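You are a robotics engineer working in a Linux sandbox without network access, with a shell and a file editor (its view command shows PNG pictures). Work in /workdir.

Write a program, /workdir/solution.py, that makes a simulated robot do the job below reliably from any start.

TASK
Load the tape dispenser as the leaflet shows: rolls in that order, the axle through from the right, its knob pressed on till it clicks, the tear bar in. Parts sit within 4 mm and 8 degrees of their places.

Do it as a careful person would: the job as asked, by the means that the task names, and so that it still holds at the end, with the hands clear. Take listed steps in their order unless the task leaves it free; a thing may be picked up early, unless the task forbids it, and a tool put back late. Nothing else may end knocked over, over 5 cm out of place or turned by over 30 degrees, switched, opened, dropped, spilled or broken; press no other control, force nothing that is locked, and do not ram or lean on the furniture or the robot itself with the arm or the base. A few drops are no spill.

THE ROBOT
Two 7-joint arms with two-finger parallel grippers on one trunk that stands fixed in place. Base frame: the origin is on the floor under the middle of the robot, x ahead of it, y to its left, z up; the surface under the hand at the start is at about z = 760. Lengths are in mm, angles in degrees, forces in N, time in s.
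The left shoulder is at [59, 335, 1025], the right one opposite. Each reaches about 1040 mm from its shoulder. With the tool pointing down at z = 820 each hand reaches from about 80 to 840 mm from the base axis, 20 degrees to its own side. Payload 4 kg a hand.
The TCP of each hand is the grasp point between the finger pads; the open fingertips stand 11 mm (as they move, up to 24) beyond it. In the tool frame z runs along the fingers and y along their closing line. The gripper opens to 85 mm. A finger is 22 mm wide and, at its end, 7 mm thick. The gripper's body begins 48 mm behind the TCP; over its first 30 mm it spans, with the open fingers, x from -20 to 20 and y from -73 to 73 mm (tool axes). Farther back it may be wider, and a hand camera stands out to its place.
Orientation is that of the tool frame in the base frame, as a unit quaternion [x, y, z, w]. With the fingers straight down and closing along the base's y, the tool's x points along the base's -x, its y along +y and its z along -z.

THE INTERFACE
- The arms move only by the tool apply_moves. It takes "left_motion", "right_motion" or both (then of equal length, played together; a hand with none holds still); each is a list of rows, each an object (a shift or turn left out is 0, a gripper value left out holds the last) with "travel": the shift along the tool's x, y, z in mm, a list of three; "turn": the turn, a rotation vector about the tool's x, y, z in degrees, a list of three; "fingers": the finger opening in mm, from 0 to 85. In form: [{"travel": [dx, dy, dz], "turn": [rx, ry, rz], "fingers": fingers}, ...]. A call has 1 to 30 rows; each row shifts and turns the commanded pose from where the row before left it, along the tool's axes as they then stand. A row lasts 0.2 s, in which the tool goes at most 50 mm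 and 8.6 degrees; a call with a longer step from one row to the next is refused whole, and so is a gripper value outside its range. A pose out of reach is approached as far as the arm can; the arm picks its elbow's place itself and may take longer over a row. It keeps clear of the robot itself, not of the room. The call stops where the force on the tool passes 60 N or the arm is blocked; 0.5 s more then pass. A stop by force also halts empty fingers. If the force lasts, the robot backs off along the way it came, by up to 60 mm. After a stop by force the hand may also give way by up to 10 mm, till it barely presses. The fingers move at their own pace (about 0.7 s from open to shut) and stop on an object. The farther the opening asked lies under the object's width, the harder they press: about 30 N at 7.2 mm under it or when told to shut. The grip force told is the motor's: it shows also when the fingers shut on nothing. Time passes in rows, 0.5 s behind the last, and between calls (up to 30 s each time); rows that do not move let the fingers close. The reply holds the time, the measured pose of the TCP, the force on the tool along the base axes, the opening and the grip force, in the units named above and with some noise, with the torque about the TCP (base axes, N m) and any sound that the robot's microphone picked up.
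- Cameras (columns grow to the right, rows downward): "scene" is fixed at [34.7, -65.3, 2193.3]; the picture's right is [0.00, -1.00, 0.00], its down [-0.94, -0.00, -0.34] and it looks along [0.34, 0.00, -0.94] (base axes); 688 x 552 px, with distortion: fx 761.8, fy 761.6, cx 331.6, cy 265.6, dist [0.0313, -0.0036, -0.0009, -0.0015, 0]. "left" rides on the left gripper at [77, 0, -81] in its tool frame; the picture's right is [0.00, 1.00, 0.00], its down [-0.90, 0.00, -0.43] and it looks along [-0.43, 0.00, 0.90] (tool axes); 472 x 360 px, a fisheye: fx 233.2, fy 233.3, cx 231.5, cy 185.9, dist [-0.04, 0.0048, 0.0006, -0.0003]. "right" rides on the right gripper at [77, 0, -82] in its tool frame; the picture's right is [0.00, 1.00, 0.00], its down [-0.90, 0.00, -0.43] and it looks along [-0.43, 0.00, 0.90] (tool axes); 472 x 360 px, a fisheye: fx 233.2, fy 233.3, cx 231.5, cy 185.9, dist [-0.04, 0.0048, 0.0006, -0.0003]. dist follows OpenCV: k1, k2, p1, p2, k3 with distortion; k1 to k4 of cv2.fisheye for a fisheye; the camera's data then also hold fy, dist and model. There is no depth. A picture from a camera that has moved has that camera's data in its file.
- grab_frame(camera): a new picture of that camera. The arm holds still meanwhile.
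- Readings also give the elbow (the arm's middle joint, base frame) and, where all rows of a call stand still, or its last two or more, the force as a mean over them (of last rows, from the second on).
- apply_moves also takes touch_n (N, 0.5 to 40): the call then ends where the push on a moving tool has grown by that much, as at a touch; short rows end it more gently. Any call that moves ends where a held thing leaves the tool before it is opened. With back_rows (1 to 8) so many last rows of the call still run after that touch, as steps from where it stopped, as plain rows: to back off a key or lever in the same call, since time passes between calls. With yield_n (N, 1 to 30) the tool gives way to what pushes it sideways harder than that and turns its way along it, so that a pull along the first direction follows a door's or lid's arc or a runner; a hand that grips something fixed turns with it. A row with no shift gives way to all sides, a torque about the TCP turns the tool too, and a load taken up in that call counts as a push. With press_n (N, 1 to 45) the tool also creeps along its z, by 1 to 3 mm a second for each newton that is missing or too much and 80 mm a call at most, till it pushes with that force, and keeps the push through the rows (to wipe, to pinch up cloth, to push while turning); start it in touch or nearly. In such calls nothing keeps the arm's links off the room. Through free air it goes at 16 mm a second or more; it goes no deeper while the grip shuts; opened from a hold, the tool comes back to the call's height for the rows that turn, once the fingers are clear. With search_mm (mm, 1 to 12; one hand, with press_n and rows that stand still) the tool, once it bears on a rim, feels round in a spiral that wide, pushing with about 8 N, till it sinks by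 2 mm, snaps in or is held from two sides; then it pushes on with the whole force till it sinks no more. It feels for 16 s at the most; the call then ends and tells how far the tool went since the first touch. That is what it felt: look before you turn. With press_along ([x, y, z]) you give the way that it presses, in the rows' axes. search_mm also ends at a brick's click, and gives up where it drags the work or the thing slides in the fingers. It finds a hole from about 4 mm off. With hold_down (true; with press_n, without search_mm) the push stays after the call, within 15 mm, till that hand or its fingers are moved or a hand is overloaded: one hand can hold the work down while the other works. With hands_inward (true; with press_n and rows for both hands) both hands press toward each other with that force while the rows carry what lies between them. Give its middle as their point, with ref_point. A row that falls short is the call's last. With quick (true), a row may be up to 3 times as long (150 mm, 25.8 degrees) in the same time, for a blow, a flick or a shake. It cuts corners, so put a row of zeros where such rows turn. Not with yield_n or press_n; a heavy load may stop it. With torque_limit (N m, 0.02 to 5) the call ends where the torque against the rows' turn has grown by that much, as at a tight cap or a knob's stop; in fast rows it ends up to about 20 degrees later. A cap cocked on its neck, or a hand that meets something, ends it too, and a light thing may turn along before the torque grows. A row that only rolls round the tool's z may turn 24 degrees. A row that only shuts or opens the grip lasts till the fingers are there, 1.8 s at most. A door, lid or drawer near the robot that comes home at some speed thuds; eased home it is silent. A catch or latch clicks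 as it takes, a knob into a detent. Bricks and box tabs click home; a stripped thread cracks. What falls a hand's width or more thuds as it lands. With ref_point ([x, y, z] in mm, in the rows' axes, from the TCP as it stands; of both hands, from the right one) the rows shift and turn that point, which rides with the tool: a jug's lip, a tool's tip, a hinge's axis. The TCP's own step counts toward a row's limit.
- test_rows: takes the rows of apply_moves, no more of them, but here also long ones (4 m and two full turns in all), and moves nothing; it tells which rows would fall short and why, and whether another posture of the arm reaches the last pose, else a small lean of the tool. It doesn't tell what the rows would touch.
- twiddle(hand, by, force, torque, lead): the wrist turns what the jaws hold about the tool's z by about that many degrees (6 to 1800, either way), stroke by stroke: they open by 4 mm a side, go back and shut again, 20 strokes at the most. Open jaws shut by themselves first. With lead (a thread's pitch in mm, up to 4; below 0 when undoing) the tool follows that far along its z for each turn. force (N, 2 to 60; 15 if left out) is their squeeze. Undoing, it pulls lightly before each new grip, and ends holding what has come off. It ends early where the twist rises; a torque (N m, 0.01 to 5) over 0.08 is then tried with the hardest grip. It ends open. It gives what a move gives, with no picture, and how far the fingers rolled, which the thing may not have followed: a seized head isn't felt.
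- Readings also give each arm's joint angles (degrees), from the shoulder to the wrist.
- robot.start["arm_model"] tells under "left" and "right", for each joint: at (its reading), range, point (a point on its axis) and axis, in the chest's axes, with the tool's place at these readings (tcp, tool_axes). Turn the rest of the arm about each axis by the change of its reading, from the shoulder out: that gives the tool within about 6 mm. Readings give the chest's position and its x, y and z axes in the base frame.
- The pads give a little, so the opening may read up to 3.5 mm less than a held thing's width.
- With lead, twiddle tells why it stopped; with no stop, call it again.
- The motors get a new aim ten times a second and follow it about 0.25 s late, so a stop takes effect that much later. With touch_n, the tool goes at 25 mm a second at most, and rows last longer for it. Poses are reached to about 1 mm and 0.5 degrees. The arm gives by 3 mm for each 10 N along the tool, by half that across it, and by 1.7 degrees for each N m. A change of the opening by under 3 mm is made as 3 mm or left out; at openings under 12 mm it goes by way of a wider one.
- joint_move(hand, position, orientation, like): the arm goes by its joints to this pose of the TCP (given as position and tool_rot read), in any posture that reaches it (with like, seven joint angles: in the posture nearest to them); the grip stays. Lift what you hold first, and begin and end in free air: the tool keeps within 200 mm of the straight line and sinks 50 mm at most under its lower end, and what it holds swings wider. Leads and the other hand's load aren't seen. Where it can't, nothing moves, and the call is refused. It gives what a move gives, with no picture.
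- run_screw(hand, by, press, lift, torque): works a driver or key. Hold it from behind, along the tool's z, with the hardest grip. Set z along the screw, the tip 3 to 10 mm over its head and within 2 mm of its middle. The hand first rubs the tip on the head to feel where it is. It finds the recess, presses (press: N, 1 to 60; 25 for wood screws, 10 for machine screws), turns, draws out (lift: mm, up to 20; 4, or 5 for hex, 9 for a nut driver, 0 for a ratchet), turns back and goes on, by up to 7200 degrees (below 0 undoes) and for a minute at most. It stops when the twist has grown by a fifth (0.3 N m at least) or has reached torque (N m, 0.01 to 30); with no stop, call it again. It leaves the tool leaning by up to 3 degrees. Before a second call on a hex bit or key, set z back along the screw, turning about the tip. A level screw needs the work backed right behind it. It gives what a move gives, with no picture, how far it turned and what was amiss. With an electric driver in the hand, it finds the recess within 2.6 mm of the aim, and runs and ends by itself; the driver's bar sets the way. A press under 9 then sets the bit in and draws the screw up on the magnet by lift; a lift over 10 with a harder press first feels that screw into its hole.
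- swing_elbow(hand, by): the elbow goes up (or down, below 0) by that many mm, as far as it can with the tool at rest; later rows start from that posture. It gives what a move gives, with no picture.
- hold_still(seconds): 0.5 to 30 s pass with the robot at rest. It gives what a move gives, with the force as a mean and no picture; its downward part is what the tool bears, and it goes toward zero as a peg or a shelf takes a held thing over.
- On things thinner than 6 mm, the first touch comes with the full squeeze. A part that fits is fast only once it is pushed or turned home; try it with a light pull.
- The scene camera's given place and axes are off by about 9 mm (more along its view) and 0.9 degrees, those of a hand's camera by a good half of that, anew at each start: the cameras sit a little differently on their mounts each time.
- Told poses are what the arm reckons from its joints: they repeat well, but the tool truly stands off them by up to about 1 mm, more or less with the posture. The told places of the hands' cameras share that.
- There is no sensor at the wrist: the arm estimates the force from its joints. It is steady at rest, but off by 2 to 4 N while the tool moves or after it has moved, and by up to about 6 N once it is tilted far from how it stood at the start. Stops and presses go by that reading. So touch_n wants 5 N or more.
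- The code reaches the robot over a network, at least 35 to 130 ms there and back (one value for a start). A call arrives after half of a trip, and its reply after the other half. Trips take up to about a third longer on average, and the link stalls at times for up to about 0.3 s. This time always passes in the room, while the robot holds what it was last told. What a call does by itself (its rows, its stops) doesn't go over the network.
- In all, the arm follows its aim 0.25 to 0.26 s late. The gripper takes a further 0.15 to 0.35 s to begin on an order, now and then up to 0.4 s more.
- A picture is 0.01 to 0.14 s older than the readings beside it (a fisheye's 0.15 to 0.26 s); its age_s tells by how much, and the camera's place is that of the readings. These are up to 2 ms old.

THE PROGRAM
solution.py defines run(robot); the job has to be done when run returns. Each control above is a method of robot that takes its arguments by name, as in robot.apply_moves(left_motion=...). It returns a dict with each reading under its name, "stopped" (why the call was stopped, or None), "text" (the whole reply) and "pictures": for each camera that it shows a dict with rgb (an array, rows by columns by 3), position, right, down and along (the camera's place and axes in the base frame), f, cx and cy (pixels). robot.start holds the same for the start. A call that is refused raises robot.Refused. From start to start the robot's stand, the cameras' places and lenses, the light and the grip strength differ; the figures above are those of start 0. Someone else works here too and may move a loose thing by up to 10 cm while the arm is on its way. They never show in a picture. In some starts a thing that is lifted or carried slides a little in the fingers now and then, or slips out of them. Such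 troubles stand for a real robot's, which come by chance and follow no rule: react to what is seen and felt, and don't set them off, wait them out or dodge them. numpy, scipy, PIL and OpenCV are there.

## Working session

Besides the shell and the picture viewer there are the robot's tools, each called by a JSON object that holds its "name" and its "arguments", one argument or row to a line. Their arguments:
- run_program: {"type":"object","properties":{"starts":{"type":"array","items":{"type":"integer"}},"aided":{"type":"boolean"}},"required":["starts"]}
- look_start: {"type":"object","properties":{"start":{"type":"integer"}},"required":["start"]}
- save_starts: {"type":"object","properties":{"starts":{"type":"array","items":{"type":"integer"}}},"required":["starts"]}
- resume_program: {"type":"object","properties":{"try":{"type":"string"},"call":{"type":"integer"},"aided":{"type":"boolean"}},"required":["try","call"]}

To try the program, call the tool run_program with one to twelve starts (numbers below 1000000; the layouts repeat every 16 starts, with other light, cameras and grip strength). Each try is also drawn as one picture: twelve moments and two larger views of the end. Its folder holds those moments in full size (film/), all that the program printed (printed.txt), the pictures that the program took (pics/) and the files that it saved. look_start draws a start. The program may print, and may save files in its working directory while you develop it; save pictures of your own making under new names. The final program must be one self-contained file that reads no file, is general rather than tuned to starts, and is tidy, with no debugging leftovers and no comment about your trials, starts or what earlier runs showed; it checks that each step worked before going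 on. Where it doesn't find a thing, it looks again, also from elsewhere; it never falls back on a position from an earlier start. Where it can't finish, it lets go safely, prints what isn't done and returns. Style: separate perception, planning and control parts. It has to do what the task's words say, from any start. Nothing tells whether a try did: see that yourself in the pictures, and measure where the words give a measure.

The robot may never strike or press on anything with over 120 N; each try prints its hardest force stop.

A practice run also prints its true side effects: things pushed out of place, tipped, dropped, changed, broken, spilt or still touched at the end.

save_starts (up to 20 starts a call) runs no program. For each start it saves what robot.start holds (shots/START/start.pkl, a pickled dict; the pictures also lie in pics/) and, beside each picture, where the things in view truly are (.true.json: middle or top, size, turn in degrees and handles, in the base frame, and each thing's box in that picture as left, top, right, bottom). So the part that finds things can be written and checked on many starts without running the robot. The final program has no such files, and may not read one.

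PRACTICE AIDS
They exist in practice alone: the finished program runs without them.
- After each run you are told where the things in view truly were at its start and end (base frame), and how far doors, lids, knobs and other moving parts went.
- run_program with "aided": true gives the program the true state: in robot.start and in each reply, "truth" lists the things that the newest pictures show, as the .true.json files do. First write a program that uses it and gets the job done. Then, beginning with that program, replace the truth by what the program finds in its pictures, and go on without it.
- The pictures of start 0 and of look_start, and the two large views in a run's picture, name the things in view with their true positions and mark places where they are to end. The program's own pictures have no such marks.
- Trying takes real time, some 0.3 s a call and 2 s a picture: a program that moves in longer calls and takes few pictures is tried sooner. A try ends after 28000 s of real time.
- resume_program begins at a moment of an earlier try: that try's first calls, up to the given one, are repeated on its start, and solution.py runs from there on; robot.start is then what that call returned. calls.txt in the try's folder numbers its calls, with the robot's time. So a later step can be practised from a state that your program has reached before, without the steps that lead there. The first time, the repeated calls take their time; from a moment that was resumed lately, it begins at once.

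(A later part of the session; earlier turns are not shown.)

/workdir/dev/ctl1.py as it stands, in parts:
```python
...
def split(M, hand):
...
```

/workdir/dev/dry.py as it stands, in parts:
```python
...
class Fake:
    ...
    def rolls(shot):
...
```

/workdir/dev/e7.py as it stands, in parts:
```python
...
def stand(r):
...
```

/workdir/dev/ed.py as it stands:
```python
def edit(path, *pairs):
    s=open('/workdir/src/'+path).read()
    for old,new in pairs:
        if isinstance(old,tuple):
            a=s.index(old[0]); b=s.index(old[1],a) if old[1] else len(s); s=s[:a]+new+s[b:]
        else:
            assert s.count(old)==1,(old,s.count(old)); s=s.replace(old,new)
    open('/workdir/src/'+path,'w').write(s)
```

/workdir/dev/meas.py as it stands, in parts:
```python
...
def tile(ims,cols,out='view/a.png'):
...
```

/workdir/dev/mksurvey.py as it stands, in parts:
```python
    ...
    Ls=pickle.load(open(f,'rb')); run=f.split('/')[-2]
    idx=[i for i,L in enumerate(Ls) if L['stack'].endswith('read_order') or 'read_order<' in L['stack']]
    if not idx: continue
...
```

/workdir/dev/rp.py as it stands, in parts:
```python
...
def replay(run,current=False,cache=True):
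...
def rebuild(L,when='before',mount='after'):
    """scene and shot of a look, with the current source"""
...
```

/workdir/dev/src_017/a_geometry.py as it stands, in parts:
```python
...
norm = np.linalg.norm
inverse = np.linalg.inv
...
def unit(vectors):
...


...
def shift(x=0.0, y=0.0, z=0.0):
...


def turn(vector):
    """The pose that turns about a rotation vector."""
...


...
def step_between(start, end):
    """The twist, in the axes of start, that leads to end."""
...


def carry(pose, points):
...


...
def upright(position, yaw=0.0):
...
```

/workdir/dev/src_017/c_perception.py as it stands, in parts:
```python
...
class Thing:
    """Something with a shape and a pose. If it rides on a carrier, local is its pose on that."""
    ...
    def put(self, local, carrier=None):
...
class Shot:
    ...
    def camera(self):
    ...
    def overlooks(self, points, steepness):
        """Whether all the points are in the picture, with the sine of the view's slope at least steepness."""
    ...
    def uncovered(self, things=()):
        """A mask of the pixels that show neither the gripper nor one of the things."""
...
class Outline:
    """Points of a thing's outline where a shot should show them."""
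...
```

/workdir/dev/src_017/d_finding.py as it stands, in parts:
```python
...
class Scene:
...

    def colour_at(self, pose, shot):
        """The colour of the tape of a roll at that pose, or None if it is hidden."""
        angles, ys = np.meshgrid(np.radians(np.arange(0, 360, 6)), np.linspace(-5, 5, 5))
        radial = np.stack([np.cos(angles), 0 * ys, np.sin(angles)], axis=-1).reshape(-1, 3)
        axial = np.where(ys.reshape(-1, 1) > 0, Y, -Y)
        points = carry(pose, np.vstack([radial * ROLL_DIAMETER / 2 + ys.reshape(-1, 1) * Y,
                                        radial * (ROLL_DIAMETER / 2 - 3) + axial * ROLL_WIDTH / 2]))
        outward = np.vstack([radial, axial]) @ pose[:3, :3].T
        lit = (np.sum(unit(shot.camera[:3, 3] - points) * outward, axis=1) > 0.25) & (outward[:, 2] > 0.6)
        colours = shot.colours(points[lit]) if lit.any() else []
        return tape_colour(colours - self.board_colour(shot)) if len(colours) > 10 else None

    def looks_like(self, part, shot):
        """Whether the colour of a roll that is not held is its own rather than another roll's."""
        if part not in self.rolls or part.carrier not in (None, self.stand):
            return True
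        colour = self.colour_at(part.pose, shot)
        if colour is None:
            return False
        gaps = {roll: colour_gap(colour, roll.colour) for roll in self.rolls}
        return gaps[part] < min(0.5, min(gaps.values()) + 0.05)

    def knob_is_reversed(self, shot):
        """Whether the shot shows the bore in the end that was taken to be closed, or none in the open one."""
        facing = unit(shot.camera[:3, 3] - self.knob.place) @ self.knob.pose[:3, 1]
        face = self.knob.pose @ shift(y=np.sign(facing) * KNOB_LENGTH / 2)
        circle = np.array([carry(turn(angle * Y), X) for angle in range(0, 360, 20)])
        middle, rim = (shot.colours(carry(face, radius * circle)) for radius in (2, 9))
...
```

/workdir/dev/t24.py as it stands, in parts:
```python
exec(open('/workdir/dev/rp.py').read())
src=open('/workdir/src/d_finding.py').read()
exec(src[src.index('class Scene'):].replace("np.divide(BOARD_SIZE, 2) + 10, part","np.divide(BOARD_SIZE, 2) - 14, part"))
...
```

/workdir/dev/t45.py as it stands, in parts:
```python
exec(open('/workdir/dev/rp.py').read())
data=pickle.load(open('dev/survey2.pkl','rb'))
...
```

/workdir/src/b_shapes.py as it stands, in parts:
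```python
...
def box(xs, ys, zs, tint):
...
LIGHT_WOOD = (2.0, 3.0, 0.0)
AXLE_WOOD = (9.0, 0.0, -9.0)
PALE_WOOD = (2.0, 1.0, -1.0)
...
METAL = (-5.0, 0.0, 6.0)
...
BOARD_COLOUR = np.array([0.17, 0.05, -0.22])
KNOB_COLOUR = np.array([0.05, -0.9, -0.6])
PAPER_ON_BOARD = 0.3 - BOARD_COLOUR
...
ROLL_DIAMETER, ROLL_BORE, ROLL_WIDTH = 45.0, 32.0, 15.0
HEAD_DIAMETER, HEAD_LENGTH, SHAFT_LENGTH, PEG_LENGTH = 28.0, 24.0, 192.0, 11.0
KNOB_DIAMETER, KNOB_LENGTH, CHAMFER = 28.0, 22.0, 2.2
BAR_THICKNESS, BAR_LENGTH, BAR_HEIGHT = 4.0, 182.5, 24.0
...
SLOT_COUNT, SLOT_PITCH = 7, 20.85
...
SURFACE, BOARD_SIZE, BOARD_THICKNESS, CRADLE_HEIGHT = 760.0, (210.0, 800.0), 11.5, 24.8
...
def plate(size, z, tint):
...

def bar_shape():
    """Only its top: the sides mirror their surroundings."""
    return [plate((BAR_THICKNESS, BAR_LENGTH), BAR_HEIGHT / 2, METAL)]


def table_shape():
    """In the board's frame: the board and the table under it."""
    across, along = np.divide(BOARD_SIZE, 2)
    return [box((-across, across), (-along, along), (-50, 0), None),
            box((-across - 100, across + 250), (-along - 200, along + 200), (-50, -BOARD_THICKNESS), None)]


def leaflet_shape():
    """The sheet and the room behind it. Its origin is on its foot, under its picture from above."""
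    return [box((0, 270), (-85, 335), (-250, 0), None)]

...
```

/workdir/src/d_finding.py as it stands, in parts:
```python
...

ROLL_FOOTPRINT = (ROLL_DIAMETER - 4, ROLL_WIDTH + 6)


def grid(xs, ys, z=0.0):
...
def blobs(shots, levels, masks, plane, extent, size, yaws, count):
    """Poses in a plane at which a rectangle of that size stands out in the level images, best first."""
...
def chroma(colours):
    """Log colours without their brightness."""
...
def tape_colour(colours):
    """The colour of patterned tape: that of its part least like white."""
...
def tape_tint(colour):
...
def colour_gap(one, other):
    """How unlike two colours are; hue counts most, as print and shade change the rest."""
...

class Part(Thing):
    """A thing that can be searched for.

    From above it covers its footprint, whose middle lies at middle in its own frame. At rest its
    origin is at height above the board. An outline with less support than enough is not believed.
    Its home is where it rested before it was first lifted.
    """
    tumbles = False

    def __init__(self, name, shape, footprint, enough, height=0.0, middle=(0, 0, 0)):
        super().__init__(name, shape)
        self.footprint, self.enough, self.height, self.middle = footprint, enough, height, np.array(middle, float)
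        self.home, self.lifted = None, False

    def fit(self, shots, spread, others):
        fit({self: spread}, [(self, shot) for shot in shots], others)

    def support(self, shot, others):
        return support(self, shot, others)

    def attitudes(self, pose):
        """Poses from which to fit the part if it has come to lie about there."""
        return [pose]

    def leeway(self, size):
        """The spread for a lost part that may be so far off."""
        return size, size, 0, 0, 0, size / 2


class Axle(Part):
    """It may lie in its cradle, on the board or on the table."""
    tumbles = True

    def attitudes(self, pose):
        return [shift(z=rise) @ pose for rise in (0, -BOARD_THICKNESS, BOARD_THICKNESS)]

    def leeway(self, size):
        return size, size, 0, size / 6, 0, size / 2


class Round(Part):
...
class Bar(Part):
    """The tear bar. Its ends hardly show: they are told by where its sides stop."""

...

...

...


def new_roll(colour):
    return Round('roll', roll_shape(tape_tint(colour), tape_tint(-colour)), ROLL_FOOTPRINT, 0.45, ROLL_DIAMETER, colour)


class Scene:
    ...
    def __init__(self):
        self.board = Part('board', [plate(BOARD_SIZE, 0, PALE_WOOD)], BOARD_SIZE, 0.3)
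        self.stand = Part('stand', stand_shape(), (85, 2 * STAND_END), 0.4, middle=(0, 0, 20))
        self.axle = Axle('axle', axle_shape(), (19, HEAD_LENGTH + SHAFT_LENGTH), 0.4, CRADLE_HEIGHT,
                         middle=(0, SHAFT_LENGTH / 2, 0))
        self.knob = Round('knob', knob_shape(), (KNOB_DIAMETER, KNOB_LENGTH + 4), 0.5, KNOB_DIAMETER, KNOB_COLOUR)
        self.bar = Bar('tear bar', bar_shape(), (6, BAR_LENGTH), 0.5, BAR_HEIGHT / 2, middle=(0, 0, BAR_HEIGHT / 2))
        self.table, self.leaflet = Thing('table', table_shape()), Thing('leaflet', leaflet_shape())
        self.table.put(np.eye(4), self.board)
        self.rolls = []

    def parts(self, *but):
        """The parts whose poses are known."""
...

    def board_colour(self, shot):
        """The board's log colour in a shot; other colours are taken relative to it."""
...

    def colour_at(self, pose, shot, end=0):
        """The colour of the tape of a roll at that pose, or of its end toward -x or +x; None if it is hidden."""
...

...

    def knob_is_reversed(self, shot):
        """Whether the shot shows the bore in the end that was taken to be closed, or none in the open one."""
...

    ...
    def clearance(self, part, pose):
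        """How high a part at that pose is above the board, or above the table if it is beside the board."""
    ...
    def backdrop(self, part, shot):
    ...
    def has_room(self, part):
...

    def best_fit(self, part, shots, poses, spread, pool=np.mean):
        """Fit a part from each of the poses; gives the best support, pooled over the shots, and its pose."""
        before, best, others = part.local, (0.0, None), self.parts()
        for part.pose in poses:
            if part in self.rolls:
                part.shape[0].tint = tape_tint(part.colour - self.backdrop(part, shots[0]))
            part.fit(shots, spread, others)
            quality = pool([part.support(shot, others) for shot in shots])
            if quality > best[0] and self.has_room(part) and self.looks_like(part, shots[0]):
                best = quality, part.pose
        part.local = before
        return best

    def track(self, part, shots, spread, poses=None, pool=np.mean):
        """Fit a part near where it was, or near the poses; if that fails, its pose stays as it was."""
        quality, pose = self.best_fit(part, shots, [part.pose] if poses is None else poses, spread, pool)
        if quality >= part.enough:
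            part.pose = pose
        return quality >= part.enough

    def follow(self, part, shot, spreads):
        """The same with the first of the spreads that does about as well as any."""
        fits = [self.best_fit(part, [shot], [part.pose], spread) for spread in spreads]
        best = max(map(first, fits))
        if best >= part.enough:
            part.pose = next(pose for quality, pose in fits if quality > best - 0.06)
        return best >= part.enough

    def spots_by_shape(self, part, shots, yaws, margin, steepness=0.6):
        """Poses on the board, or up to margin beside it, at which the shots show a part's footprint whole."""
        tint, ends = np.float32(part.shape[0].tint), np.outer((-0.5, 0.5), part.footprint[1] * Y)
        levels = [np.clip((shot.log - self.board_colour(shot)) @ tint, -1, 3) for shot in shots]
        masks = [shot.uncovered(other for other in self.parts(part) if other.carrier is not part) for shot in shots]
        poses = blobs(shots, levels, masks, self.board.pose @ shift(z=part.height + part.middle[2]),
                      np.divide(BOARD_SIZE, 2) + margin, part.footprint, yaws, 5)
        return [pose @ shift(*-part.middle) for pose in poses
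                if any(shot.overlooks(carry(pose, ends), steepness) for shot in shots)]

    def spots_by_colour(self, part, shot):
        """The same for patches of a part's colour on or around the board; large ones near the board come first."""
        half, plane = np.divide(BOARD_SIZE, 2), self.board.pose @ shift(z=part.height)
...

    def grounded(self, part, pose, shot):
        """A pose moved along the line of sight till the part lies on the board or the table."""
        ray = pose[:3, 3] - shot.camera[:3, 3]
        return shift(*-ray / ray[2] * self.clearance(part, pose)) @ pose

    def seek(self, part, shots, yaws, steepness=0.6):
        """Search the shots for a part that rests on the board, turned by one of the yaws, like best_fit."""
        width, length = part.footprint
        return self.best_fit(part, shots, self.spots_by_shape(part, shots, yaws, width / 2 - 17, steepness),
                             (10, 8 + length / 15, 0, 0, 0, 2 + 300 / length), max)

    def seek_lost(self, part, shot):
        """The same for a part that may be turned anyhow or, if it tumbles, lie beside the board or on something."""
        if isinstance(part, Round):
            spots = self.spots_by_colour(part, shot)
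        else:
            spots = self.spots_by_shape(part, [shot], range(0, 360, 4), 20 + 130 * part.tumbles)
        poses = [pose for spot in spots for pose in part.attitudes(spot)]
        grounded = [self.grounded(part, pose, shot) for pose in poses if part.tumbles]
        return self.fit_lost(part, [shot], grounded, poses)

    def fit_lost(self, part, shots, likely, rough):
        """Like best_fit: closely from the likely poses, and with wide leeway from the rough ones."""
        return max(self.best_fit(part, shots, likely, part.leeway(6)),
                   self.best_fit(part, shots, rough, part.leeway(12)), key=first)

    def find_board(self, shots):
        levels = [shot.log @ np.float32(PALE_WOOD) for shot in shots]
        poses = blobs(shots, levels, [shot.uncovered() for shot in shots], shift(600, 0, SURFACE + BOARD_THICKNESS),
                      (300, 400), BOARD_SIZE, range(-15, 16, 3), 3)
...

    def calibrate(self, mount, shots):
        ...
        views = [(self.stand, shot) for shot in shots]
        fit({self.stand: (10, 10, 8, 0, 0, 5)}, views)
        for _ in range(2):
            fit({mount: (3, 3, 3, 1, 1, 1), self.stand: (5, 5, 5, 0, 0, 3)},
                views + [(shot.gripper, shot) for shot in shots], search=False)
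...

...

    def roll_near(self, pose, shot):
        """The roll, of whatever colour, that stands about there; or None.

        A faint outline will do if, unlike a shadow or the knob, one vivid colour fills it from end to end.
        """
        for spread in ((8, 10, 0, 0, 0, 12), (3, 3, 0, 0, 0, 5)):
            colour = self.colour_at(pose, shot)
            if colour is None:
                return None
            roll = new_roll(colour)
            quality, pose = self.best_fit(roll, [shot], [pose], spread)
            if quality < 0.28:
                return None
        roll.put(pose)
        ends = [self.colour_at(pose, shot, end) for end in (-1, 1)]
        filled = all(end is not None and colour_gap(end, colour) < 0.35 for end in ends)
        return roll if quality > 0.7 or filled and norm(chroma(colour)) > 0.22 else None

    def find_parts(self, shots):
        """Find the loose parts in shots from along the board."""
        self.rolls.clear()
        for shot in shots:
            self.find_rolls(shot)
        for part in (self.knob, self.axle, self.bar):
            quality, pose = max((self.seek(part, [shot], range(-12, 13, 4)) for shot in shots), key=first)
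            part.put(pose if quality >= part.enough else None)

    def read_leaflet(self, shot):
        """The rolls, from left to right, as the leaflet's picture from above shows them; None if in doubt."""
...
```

View /workdir/view/a.png

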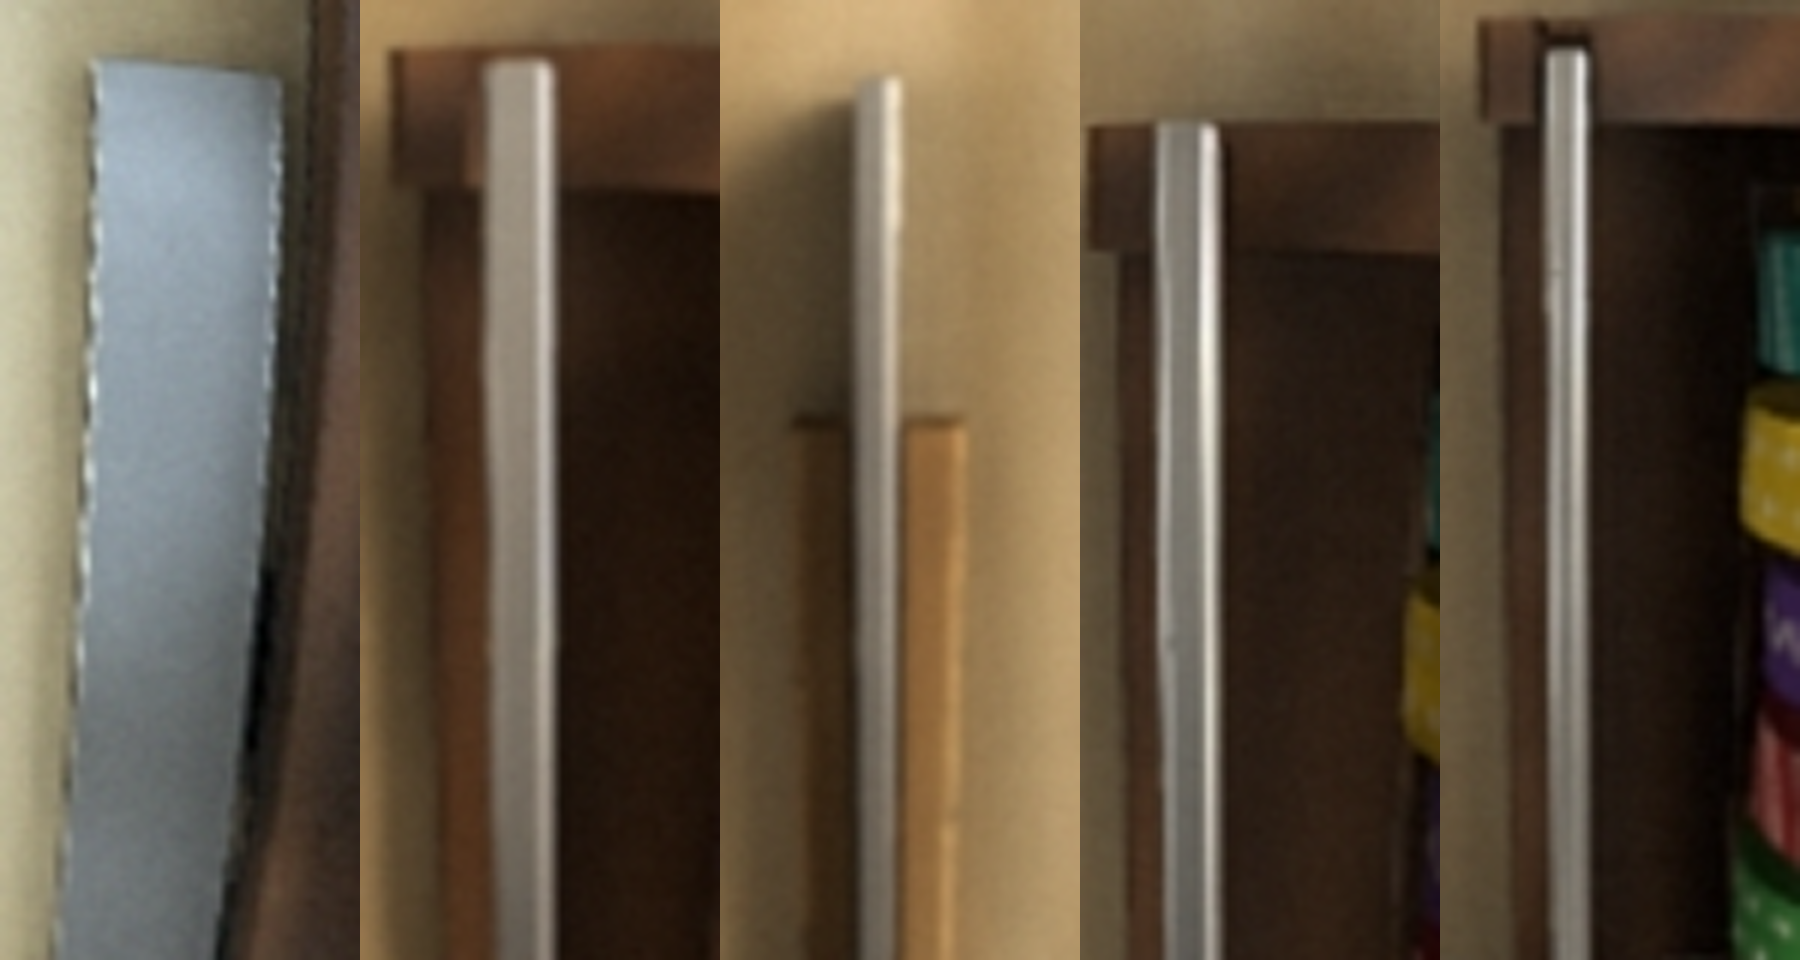

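```bash
cd /workdir; cp -r src dev/src_019; cat > /tmp/e1.py <<'E'
exec(open('/workdir/dev/ed.py').read())
edit('b_shapes.py',
("AXLE_WOOD = (9.0, 0.0, -9.0)","AXLE_WOOD = (13.0, 0.0, -10.0)"),
(('def bar_shape():','def table_shape'),'''def bar_shape():
    x, y, z = BAR_THICKNESS / 2, BAR_LENGTH / 2, BAR_HEIGHT / 2
    return [box((-x, x), (-y, y), (-z, z), METAL)]


def bar_top(length):
    return [plate((BAR_THICKNESS, length), BAR_HEIGHT / 2, METAL)]


def rack_shape():
    """The slotted block that the tear bar stands in, in the bar's frame."""
    return [box((-9, 9), (-45, 45), (-BAR_HEIGHT / 2, -3), None)]


'''))
edit('d_finding.py',
(('class Part(Thing):','def new_roll'),'''class Part(Thing):
    """A thing that can be searched for.

    From above it covers its footprint, whose middle lies at middle in its own frame. At rest its
    origin is at height above the board. An outline with less support than enough is not believed.
    Its home is where it was first seen to rest.
    """
    tumbles = False

    def __init__(self, name, shape, footprint, enough, height=0.0, middle=(0, 0, 0)):
        super().__init__(name, shape)
        self.footprint, self.enough, self.height, self.middle = footprint, enough, height, np.array(middle, float)
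        self.home = None

    @property
    def clearly(self):
        """So much support leaves no doubt."""
        return self.enough + 0.15

    def ends(self, pose):
        return carry(pose, self.middle + np.outer((-0.5, 0.5), self.footprint[1] * Y))

    def fit(self, shots, spread, others):
        fit({self: spread}, [(self, shot) for shot in shots], others)

    def support(self, shot, others):
        return support(self, shot, others)

    def attitudes(self, pose):
        """Poses from which to fit the part if it has come to lie about there."""
        return [pose, pose @ shift(*self.middle) @ turn(180 * Z) @ shift(*-self.middle)]

    def leeway(self, size):
        """The spread for a lost part that may be so far off."""
        return size, size, 0, 0, 0, size / 2


class Stand(Part):
    """Its slots look alike, so a wide fit has to be tried a slot to either side as well."""

    def fit(self, shots, spread, others):
        super().fit(shots, spread, others)
        if spread[1] > SLOT_PITCH / 3:
            fits = []
            for self.pose in [self.pose @ shift(y=slots * SLOT_PITCH) for slots in (0, -1, 1)]:
                super().fit(shots, np.minimum(spread, 4), others)
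                fits.append((sum(self.support(shot, others) for shot in shots), self.pose))
            self.pose = max(fits, key=first)[1]


class Axle(Part):
    """It may lie in its cradle, on the board or on the table."""
    tumbles = True

    def attitudes(self, pose):
        return [shift(z=rise) @ way for way in super().attitudes(pose) for rise in (0, -BOARD_THICKNESS)]

    def leeway(self, size):
        return size, 1.5 * size, size / 2, size / 4, 0, size / 2


class Round(Part):
    """A short round part, which may fall any way up. Its colour is relative to the board's."""
    tumbles = True

    def __init__(self, name, shape, footprint, enough, diameter, colour):
        super().__init__(name, shape, footprint, enough, diameter / 2)
        self.colour = colour

    def attitudes(self, pose):
        angles = [(0, 90), *itertools.product(range(0, 180, 30), [0]), *itertools.product(range(0, 360, 60), [55])]
        return [pose] + [upright(pose[:3, 3], yaw) @ turn(pitch * X) for yaw, pitch in angles]

    def leeway(self, size):
        return size, size, size, 2 * size, 0, 2 * size


class Bar(Part):
    """The tear bar. While it stands only its top shows, as its sides mirror their surroundings.

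    From afar the ends of that are then told by where its long edges stop.
    """

    @property
    def tumbles(self):
        return self.local is not None and abs(self.local[2, 0]) > 0.35

    @property
    def shape(self):
        return self.whole if self.tumbles else self.top

    @shape.setter
    def shape(self, whole):
        self.whole, self.top = whole, bar_top(BAR_LENGTH)

    def edges(self, shot, others):
        """For points on the lines of its top's edges: how far along they are, and how well they are confirmed."""
        outline = Outline(Thing('line', bar_top(2 * BAR_LENGTH), self.pose), shot, others)
        return carry(inverse(self.pose), outline.points)[:, 1], outline.confirmed()

    def fit(self, shots, spread, others):
        if not (self.tumbles or self.carrier):
            super().fit(shots, (spread[0], 0, *spread[2:]), others)
            along, confirmed = np.hstack([self.edges(shot, others) for shot in shots])
            offsets = np.arange(-4 * spread[1], 4 * spread[1], 0.5)
            scores = (np.abs(along - offsets[:, None]) < BAR_LENGTH / 2) @ (confirmed - 0.4) - 0.01 * np.abs(offsets)
            self.pose, spread = self.pose @ shift(y=offsets[scores.argmax()]), np.minimum(spread, 4)
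        super().fit(shots, spread, others)

    def support(self, shot, others):
        if self.tumbles:
            return super().support(shot, others)
        along, confirmed = self.edges(shot, others)
        inside, beyond = np.abs(along) < BAR_LENGTH / 2, np.abs(np.abs(along) - BAR_LENGTH / 2 - 15) < 12
        return confirmed[inside].sum() / max(inside.sum(), 50) - confirmed[beyond].sum() / max(2 * beyond.sum(), 1)

    def attitudes(self, pose):
        return [pose]

    def leeway(self, size):
        return (size / 2, size, size, 0.4 * size, 2 * size, size / 4) if self.tumbles else super().leeway(size)


LYING_BAR = Part('tear bar', bar_shape(), (BAR_HEIGHT, BAR_LENGTH), 0.5, BAR_THICKNESS / 2)


'''),
("        self.stand = Part('stand',","        self.stand = Stand('stand',"),
("(19, HEAD_LENGTH + SHAFT_LENGTH), 0.4, CRADLE_HEIGHT","(19, HEAD_LENGTH + SHAFT_LENGTH), 0.45, CRADLE_HEIGHT"),
("(KNOB_DIAMETER, KNOB_LENGTH + 4), 0.5, KNOB_DIAMETER","(KNOB_DIAMETER, KNOB_LENGTH + 4), 0.52, KNOB_DIAMETER"),
("        self.table.put(np.eye(4), self.board)\n","        self.rack = Thing('rack', rack_shape())\n        self.table.put(np.eye(4), self.board)\n"),
("    def board_colour(self, shot):",'''    def obstacles(self, part):
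        """What the fingers have to keep clear of when they take a part."""
        self.rack.pose = self.bar.home
        return [thing for thing in (*self.parts(part), self.table, self.leaflet, self.rack) if thing.pose is not None]

    def board_colour(self, shot):'''),
(("    def colour_at(","    def knob_is_reversed"),'''    def colour_at(self, pose, shot):
        """The colour of the tape of a roll at that pose; None if it is hidden."""
        angles, ys = np.meshgrid(np.radians(np.arange(0, 360, 6)), np.linspace(-5, 5, 5))
        radial = np.stack([np.cos(angles), 0 * ys, np.sin(angles)], axis=-1).reshape(-1, 3)
        axial = np.where(ys.reshape(-1, 1) > 0, Y, -Y)
        points = carry(pose, np.vstack([radial * ROLL_DIAMETER / 2 + ys.reshape(-1, 1) * Y,
                                        radial * (ROLL_DIAMETER / 2 - 3) + axial * ROLL_WIDTH / 2]))
        outward = np.vstack([radial, axial]) @ pose[:3, :3].T
        lit = (np.sum(unit(shot.camera[:3, 3] - points) * outward, axis=1) > 0.25) & (outward[:, 2] > 0.6)
        colours = shot.colours(points[lit]) if lit.any() else []
        return tape_colour(colours - self.board_colour(shot)) if len(colours) > 10 else None

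    def looks_like(self, part, shot):
        """Whether a loose axle is of even wood all along, and a roll that is not held has its own colour."""
        if part is self.axle and not part.carrier:
            colours = shot.colours(carry(part.pose, grid((-5, 5), np.arange(-6, SHAFT_LENGTH, 4))))
            gaps = colour_gap(colours - self.board_colour(shot), AXLE_COLOUR)
            return len(gaps) > 10 and np.percentile(gaps, 75) < 0.25
        if part not in self.rolls or part.carrier not in (None, self.stand):
            return True
        colour = self.colour_at(part.pose, shot)
        if colour is None:
            return False
        gaps = {roll: colour_gap(colour, roll.colour) for roll in self.rolls}
        return gaps[part] < min(0.28, min(gaps.values()) + 0.05)

'''),
(("    def best_fit(","    def spots_by_colour"),'''    def best_fit(self, part, shots, poses, spread, pool=np.mean):
        """Fit a part from each of the poses; gives the best support, pooled over the shots, and its pose.

        spread is a twist, or a size for the part's leeway.
        """
        before, best, others = part.local, NOT_FOUND, self.parts(part)
        for part.pose in poses:
            if part in self.rolls:
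                part.shape[0].tint = tape_tint(part.colour - self.backdrop(part, shots[0]))
            part.fit(shots, part.leeway(spread) if np.isscalar(spread) else spread, others)
            quality = pool([part.support(shot, others) for shot in shots])
            if quality > best[0] and self.has_room(part) and self.looks_like(part, shots[0]):
                best = quality, part.pose
        part.local = before
        return best

    def track(self, part, shots, spread, poses=None, pool=np.mean):
        """Fit a part near where it was, or near the poses; if that fails, its pose stays as it was."""
        quality, pose = self.best_fit(part, shots, [part.pose] if poses is None else poses, spread, pool)
        if quality >= part.enough:
            part.pose = pose
        return quality >= part.enough

    def follow(self, part, shot, spreads):
        """The same with the first of the spreads that does about as well as any."""
        quality, pose = NOT_FOUND
        for spread in spreads:
            if quality < 0.7:
                better, elsewhere = self.best_fit(part, [shot], [part.pose], spread)
                if better > quality + 0.06:
                    quality, pose = better, elsewhere
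        if quality >= part.enough:
            part.pose = pose
        return quality >= part.enough

    def absent(self, shot):
        """The loose parts that the shot should show where they were, but does not."""
        return [part for part in self.parts(self.stand)
                if not part.carrier and shot.overlooks(part.ends(part.pose), 0.75)
                and self.best_fit(part, [shot], [part.pose], 3)[0] < 0.7 * part.enough]

    def spots_by_shape(self, part, shots, yaws, margin, steepness=0.6):
        """Poses on the board, or up to margin beside it, at which the shots show a part's footprint whole."""
        tint = np.float32(part.shape[0].tint)
        levels = [np.clip((shot.log - self.board_colour(shot)) @ tint, -1, 3) for shot in shots]
        masks = [shot.uncovered(other for other in self.parts(part) if other.carrier is not part) for shot in shots]
        middles = blobs(shots, levels, masks, self.board.pose @ shift(z=part.height + part.middle[2]),
                        np.divide(BOARD_SIZE, 2) + margin, part.footprint, yaws, 5)
        poses = [middle @ shift(*-part.middle) for middle in middles]
        return [pose for pose in poses if any(shot.overlooks(part.ends(pose), steepness) for shot in shots)]

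'''),
(("    def grounded(","    def find_board"),'''    def grounded(self, part, pose, shot):
        """A pose moved along the line of sight till the part lies on the board or the table."""
        ray = pose[:3, 3] - shot.camera[:3, 3]
        return shift(*-ray / ray[2] * self.clearance(part, pose)) @ pose

    def seek(self, part, shots, yaws, steepness=0.6):
        """Search the shots for a part that rests on the board, turned by one of the yaws, like best_fit."""
        width, length = part.footprint
        return self.best_fit(part, shots, self.spots_by_shape(part, shots, yaws, width / 2 - 17, steepness),
                             (10, 8 + length / 15, 0, 0, 0, 2 + 300 / length), max)

    def seek_lost(self, part, shot):
        """The same for a part that may be turned anyhow or, if it tumbles, lie beside the board or on something."""
        yaws = range(0, 180, 4)
        if isinstance(part, Round):
            spots = self.spots_by_colour(part, shot)
        else:
            spots = self.spots_by_shape(part, [shot], yaws, 20 + 130 * part.tumbles)
        if part is self.bar:
            spots += [spot @ turn(90 * Y) for spot in self.spots_by_shape(LYING_BAR, [shot], yaws, 0)]
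        poses = [pose for spot in spots for pose in part.attitudes(spot)]
        grounded = [self.grounded(part, pose, shot) for pose in poses if part.tumbles]
        return self.fit_lost(part, [shot], grounded, poses)

    def fit_lost(self, part, shots, likely, rough):
        """Like best_fit: closely from the likely poses, and with wide leeway from the rough ones."""
        return max(self.best_fit(part, shots, likely, 6), self.best_fit(part, shots, rough, 12), key=first)

'''),
('''        fit({self.stand: (10, 10, 8, 0, 0, 5)}, views)
        for _ in range(2):
            fit(''','''        for spread in ((10, 10, 8, 0, 0, 5), (3, 10, 0, 0, 0, 1), (1, 1, 0, 0, 0, 1)):
            self.stand.fit(shots, spread, ())
            fit('''),
(("    def roll_near(","    def read_leaflet"),'''    def roll_near(self, pose, shot):
        """The roll, of whatever colour, that stands about there; or None.

        A faint outline will do if, unlike a shadow, it has a vivid colour.
        """
        for spread in ((8, 10, 0, 0, 0, 12), (3, 3, 0, 0, 0, 5)):
            colour = self.colour_at(pose, shot)
            if colour is None:
                return None
            roll = new_roll(colour)
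            quality, pose = self.best_fit(roll, [shot], [pose], spread)
            if quality < 0.28:
                return None
        roll.put(pose)
        return roll if quality > 0.7 or norm(chroma(colour)) > 0.22 else None

    def find_parts(self, shots):
        """Find the loose parts in shots from along the board; the rolls last, as any colour may be theirs."""
        self.rolls.clear()
        for part in (self.bar, self.axle, self.knob):
            quality, pose = max((self.seek(part, [shot], range(-12, 13, 4)) for shot in shots), key=first)
            part.put(pose if quality >= part.enough else None)
        for shot in shots:
            self.find_rolls(shot)
        for part in self.parts(self.stand):
            part.home = part.pose

'''),
("ROLL_FOOTPRINT = (ROLL_DIAMETER - 4, ROLL_WIDTH + 6)\n","ROLL_FOOTPRINT = (ROLL_DIAMETER - 4, ROLL_WIDTH + 6)\nNOT_FOUND = (0.0, None)\n"),
)
edit('b_shapes.py',("KNOB_COLOUR =","AXLE_COLOUR = np.array([0.0, -0.15, -0.25])\nKNOB_COLOUR ="))
E
python3 /tmp/e1.py; cat > dev/t46.py <<'E'
exec(open('/workdir/dev/rp.py').read())
# axle colour and supports, bar supports in all recorded looks
res={}; cols=[]
for f in sorted(glob.glob('runs/01[379]_*/looks.pkl'))[int(sys.argv[1])::2]:
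    run=f.split('/')[1]; Ls=replay(run)
    if run in('019_start30','019_start33','019_start29'): continue
    for L in Ls:
        for e in L['events']:
            if e[0]=='fit' and e[1] in('axle','tear bar') and e[4] is not None and e[2]>0.35 and not any(k in L['stack'] for k in('recover','hunt','read_order','sight')):
                try: sc,s,by=rebuild(L,'after')
                except Exception as x: continue
                if e[1] not in by: continue
                p=by[e[1]]; kind=(e[1],L['stack'].split('<')[0 if not L['stack'].startswith('view') else 1],'loose' if not p.carrier else p.carrier.name)
                p.pose=e[3]
                sp={'axle':(0,6,0,0,0,0),'tear bar':(1.5,6,0,0,0,1)}[e[1]] if p.carrier else (8,8,0,0,0,3)
                q,pose=sc.best_fit(p,[s],[p.pose],sp)
                if e[1]=='axle' and not p.carrier:
                    c=s.colours(carry(p.pose, grid((-5, 5), np.arange(-6, SHAFT_LENGTH, 4))))-sc.board_colour(s)
                    cols.append([*np.median(c,0),np.percentile(colour_gap(c,AXLE_COLOUR),75)])
                res.setdefault(kind,[]).append((q,e[2],norm(step_between(e[3],pose)) if pose is not None else 99, support(p,s,sc.parts())))
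                break
for k,v in sorted(res.items()):
    v=np.array(v); print(k,len(v),'new',np.percentile(v[:,0],[0,10,50]),'old',np.percentile(v[:,1],[0,10,50]),'moved',np.percentile(v[:,2],[50,90,100]),'plain',np.percentile(v[:,3],[0,10,50]))
print(np.percentile(cols,[0,50,100],axis=0))
E
(timeout 560 python3 dev/t46.py 0 > /tmp/o0 2>&1 & timeout 560 python3 dev/t46.py 1 > /tmp/o1 2>&1; wait); cat /tmp/o0 /tmp/o1
```

```text
('axle', 'aim_at', 'loose') 19 new [0.   0.   0.73] old [0.41 0.42 0.64] moved [ 0.87 99.   99.  ] plain [0.42 0.42 0.67]
('axle', 'aim_at', 'stand') 9 new [0.63 0.64 0.73] old [0.63 0.64 0.68] moved [0.02 0.06 0.08] plain [0.63 0.64 0.73]
('axle', 'astray', 'stand') 6 new [0.62 0.66 0.73] old [0.66 0.67 0.68] moved [0.07 0.08 0.08] plain [0.62 0.67 0.73]
('axle', 'confirm', 'stand') 5 new [0.63 0.65 0.71] old [0.67 0.68 0.69] moved [0.03 0.09 0.12] plain [0.63 0.66 0.71]
('axle', 'look_at_held', 'tool') 6 new [0.27 0.28 0.29] old [0.67 0.68 0.7 ] moved [0.77 1.71 2.45] plain [0.21 0.23 0.28]
('axle', 'see_in_hand', 'tool') 5 new [0.24 0.25 0.28] old [0.65 0.66 0.69] moved [0.3  1.13 1.14] plain [0.24 0.25 0.27]
('axle', 'view_stand', 'stand') 4 new [0.67 0.67 0.68] old [0.63 0.63 0.66] moved [0.04 0.04 0.04] plain [0.66 0.67 0.68]
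('tear bar', 'aim_at', 'loose') 10 new [0.76 0.77 0.82] old [0.51 0.61 0.66] moved [0.01 0.02 0.03] plain [0.51 0.53 0.63]
('tear bar', 'astray', 'stand') 4 new [0.83 0.84 0.87] old [0.74 0.76 0.86] moved [0.01 0.02 0.02] plain [0.67 0.69 0.73]
('tear bar', 'confirm', 'stand') 5 new [0.89 0.89 0.9 ] old [0.7  0.71 0.74] moved [0.01 0.01 0.01] plain [0.7  0.71 0.74]
('tear bar', 'look_at_held', 'tool') 10 new [0.71 0.72 0.81] old [0.69 0.7  0.8 ] moved [0.   0.01 0.01] plain [0.69 0.7  0.82]
('tear bar', 'see_in_hand', 'tool') 13 new [0.64 0.65 0.8 ] old [0.69 0.69 0.83] moved [0.   0.01 0.02] plain [0.69 0.69 0.83]
[[-0.22 -1.49 -1.42  0.08]
 [-0.11 -0.3  -0.49  0.11]
 [ 0.07 -0.22 -0.37  0.7 ]]
('axle', 'aim_at', 'loose') 14 new [0.71 0.72 0.74] old [0.63 0.64 0.66] moved [0.73 1.28 1.62] plain [0.65 0.66 0.7 ]
('axle', 'aim_at', 'stand') 8 new [0.71 0.71 0.74] old [0.62 0.63 0.69] moved [0.04 0.11 0.11] plain [0.71 0.71 0.74]
('axle', 'astray', 'stand') 4 new [0.72 0.72 0.72] old [0.67 0.67 0.68] moved [0.05 0.07 0.07] plain [0.71 0.71 0.72]
('axle', 'confirm', 'stand') 4 new [0.7  0.7  0.71] old [0.65 0.65 0.67] moved [0.04 0.07 0.08] plain [0.7 0.7 0.7]
('axle', 'look_at_held', 'tool') 4 new [0.28 0.29 0.32] old [0.67 0.68 0.71] moved [0.82 1.34 1.51] plain [0.22 0.22 0.26]
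('axle', 'see_in_hand', 'tool') 16 new [0.11 0.14 0.26] old [0.54 0.57 0.65] moved [1.2  6.11 6.81] plain [0.11 0.14 0.22]
('axle', 'view_stand', 'stand') 3 new [0.71 0.72 0.74] old [0.66 0.66 0.67] moved [0.05 0.05 0.05] plain [0.71 0.72 0.73]
('tear bar', 'aim_at', 'loose') 11 new [0.74 0.77 0.8 ] old [0.56 0.56 0.67] moved [0.02 0.04 0.04] plain [0.52 0.54 0.56]
('tear bar', 'astray', 'stand') 3 new [0.87 0.87 0.88] old [0.76 0.78 0.87] moved [0.01 0.01 0.02] plain [0.71 0.72 0.76]
('tear bar', 'confirm', 'stand') 4 new [0.89 0.89 0.89] old [0.7  0.7  0.72] moved [0.   0.01 0.01] plain [0.7  0.7  0.72]
('tear bar', 'look_at_held', 'tool') 11 new [0.55 0.57 0.74] old [0.55 0.56 0.74] moved [0.01 0.19 0.55] plain [0.35 0.38 0.74]
('tear bar', 'see_in_hand', 'tool') 19 new [0.64 0.65 0.66] old [0.7  0.71 0.73] moved [0.01 0.02 0.07] plain [0.7  0.71 0.73]
[[-0.21 -0.33 -0.53  0.06]
 [-0.17 -0.3  -0.48  0.11]
 [-0.08 -0.19 -0.25  0.13]]
```

```bash
cd /workdir; cat > /tmp/t.py <<'E'
exec(open('/workdir/dev/rp.py').read())
ims=[]
for run in ('019_start28','019_start34'):
    Ls=replay(run)
    for L in Ls:
        if 'look_at_held' in L['stack'] and 'axle' in L['stack']:
            for e in L['events']:
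                if e[0]=='fit': print(e[1],e[2],e[4])
            sc,s,by=rebuild(L,'after'); print(support(sc.axle,s,sc.parts()))
            ims.append(draw(s,[sc.axle],sc.parts(),sc=1.5))
            for p in sc.axle.shape: p.tint=(9,0,-9)
            print(support(sc.axle,s,sc.parts()))
            ims.append(draw(s,[sc.axle],sc.parts(),sc=1.5))
tile(ims,2)
E
python3 /tmp/t.py
```

```text
axle 0.6957201006222001 [-0.   -0.76  0.01 -1.37  0.    0.06]
axle 0.6969025112250226 [ 0.02 -1.21 -0.52 -0.65  0.    0.02]
stand 0.7177359842162069 [-0.21 -0.27  0.    0.    0.    0.13]
0.24848873617525452
0.6957201006222001
axle 0.7100476774859878 [-0.    1.27 -0.01 -1.39 -0.    0.22]
axle 0.7159557819723527 [ 0.    0.38 -1.08  0.04 -0.    0.22]
stand 0.7843979568865598 [ 0.02 -0.39  0.    0.    0.    0.2 ]
0.4112086951356302
0.7100476774859878
```

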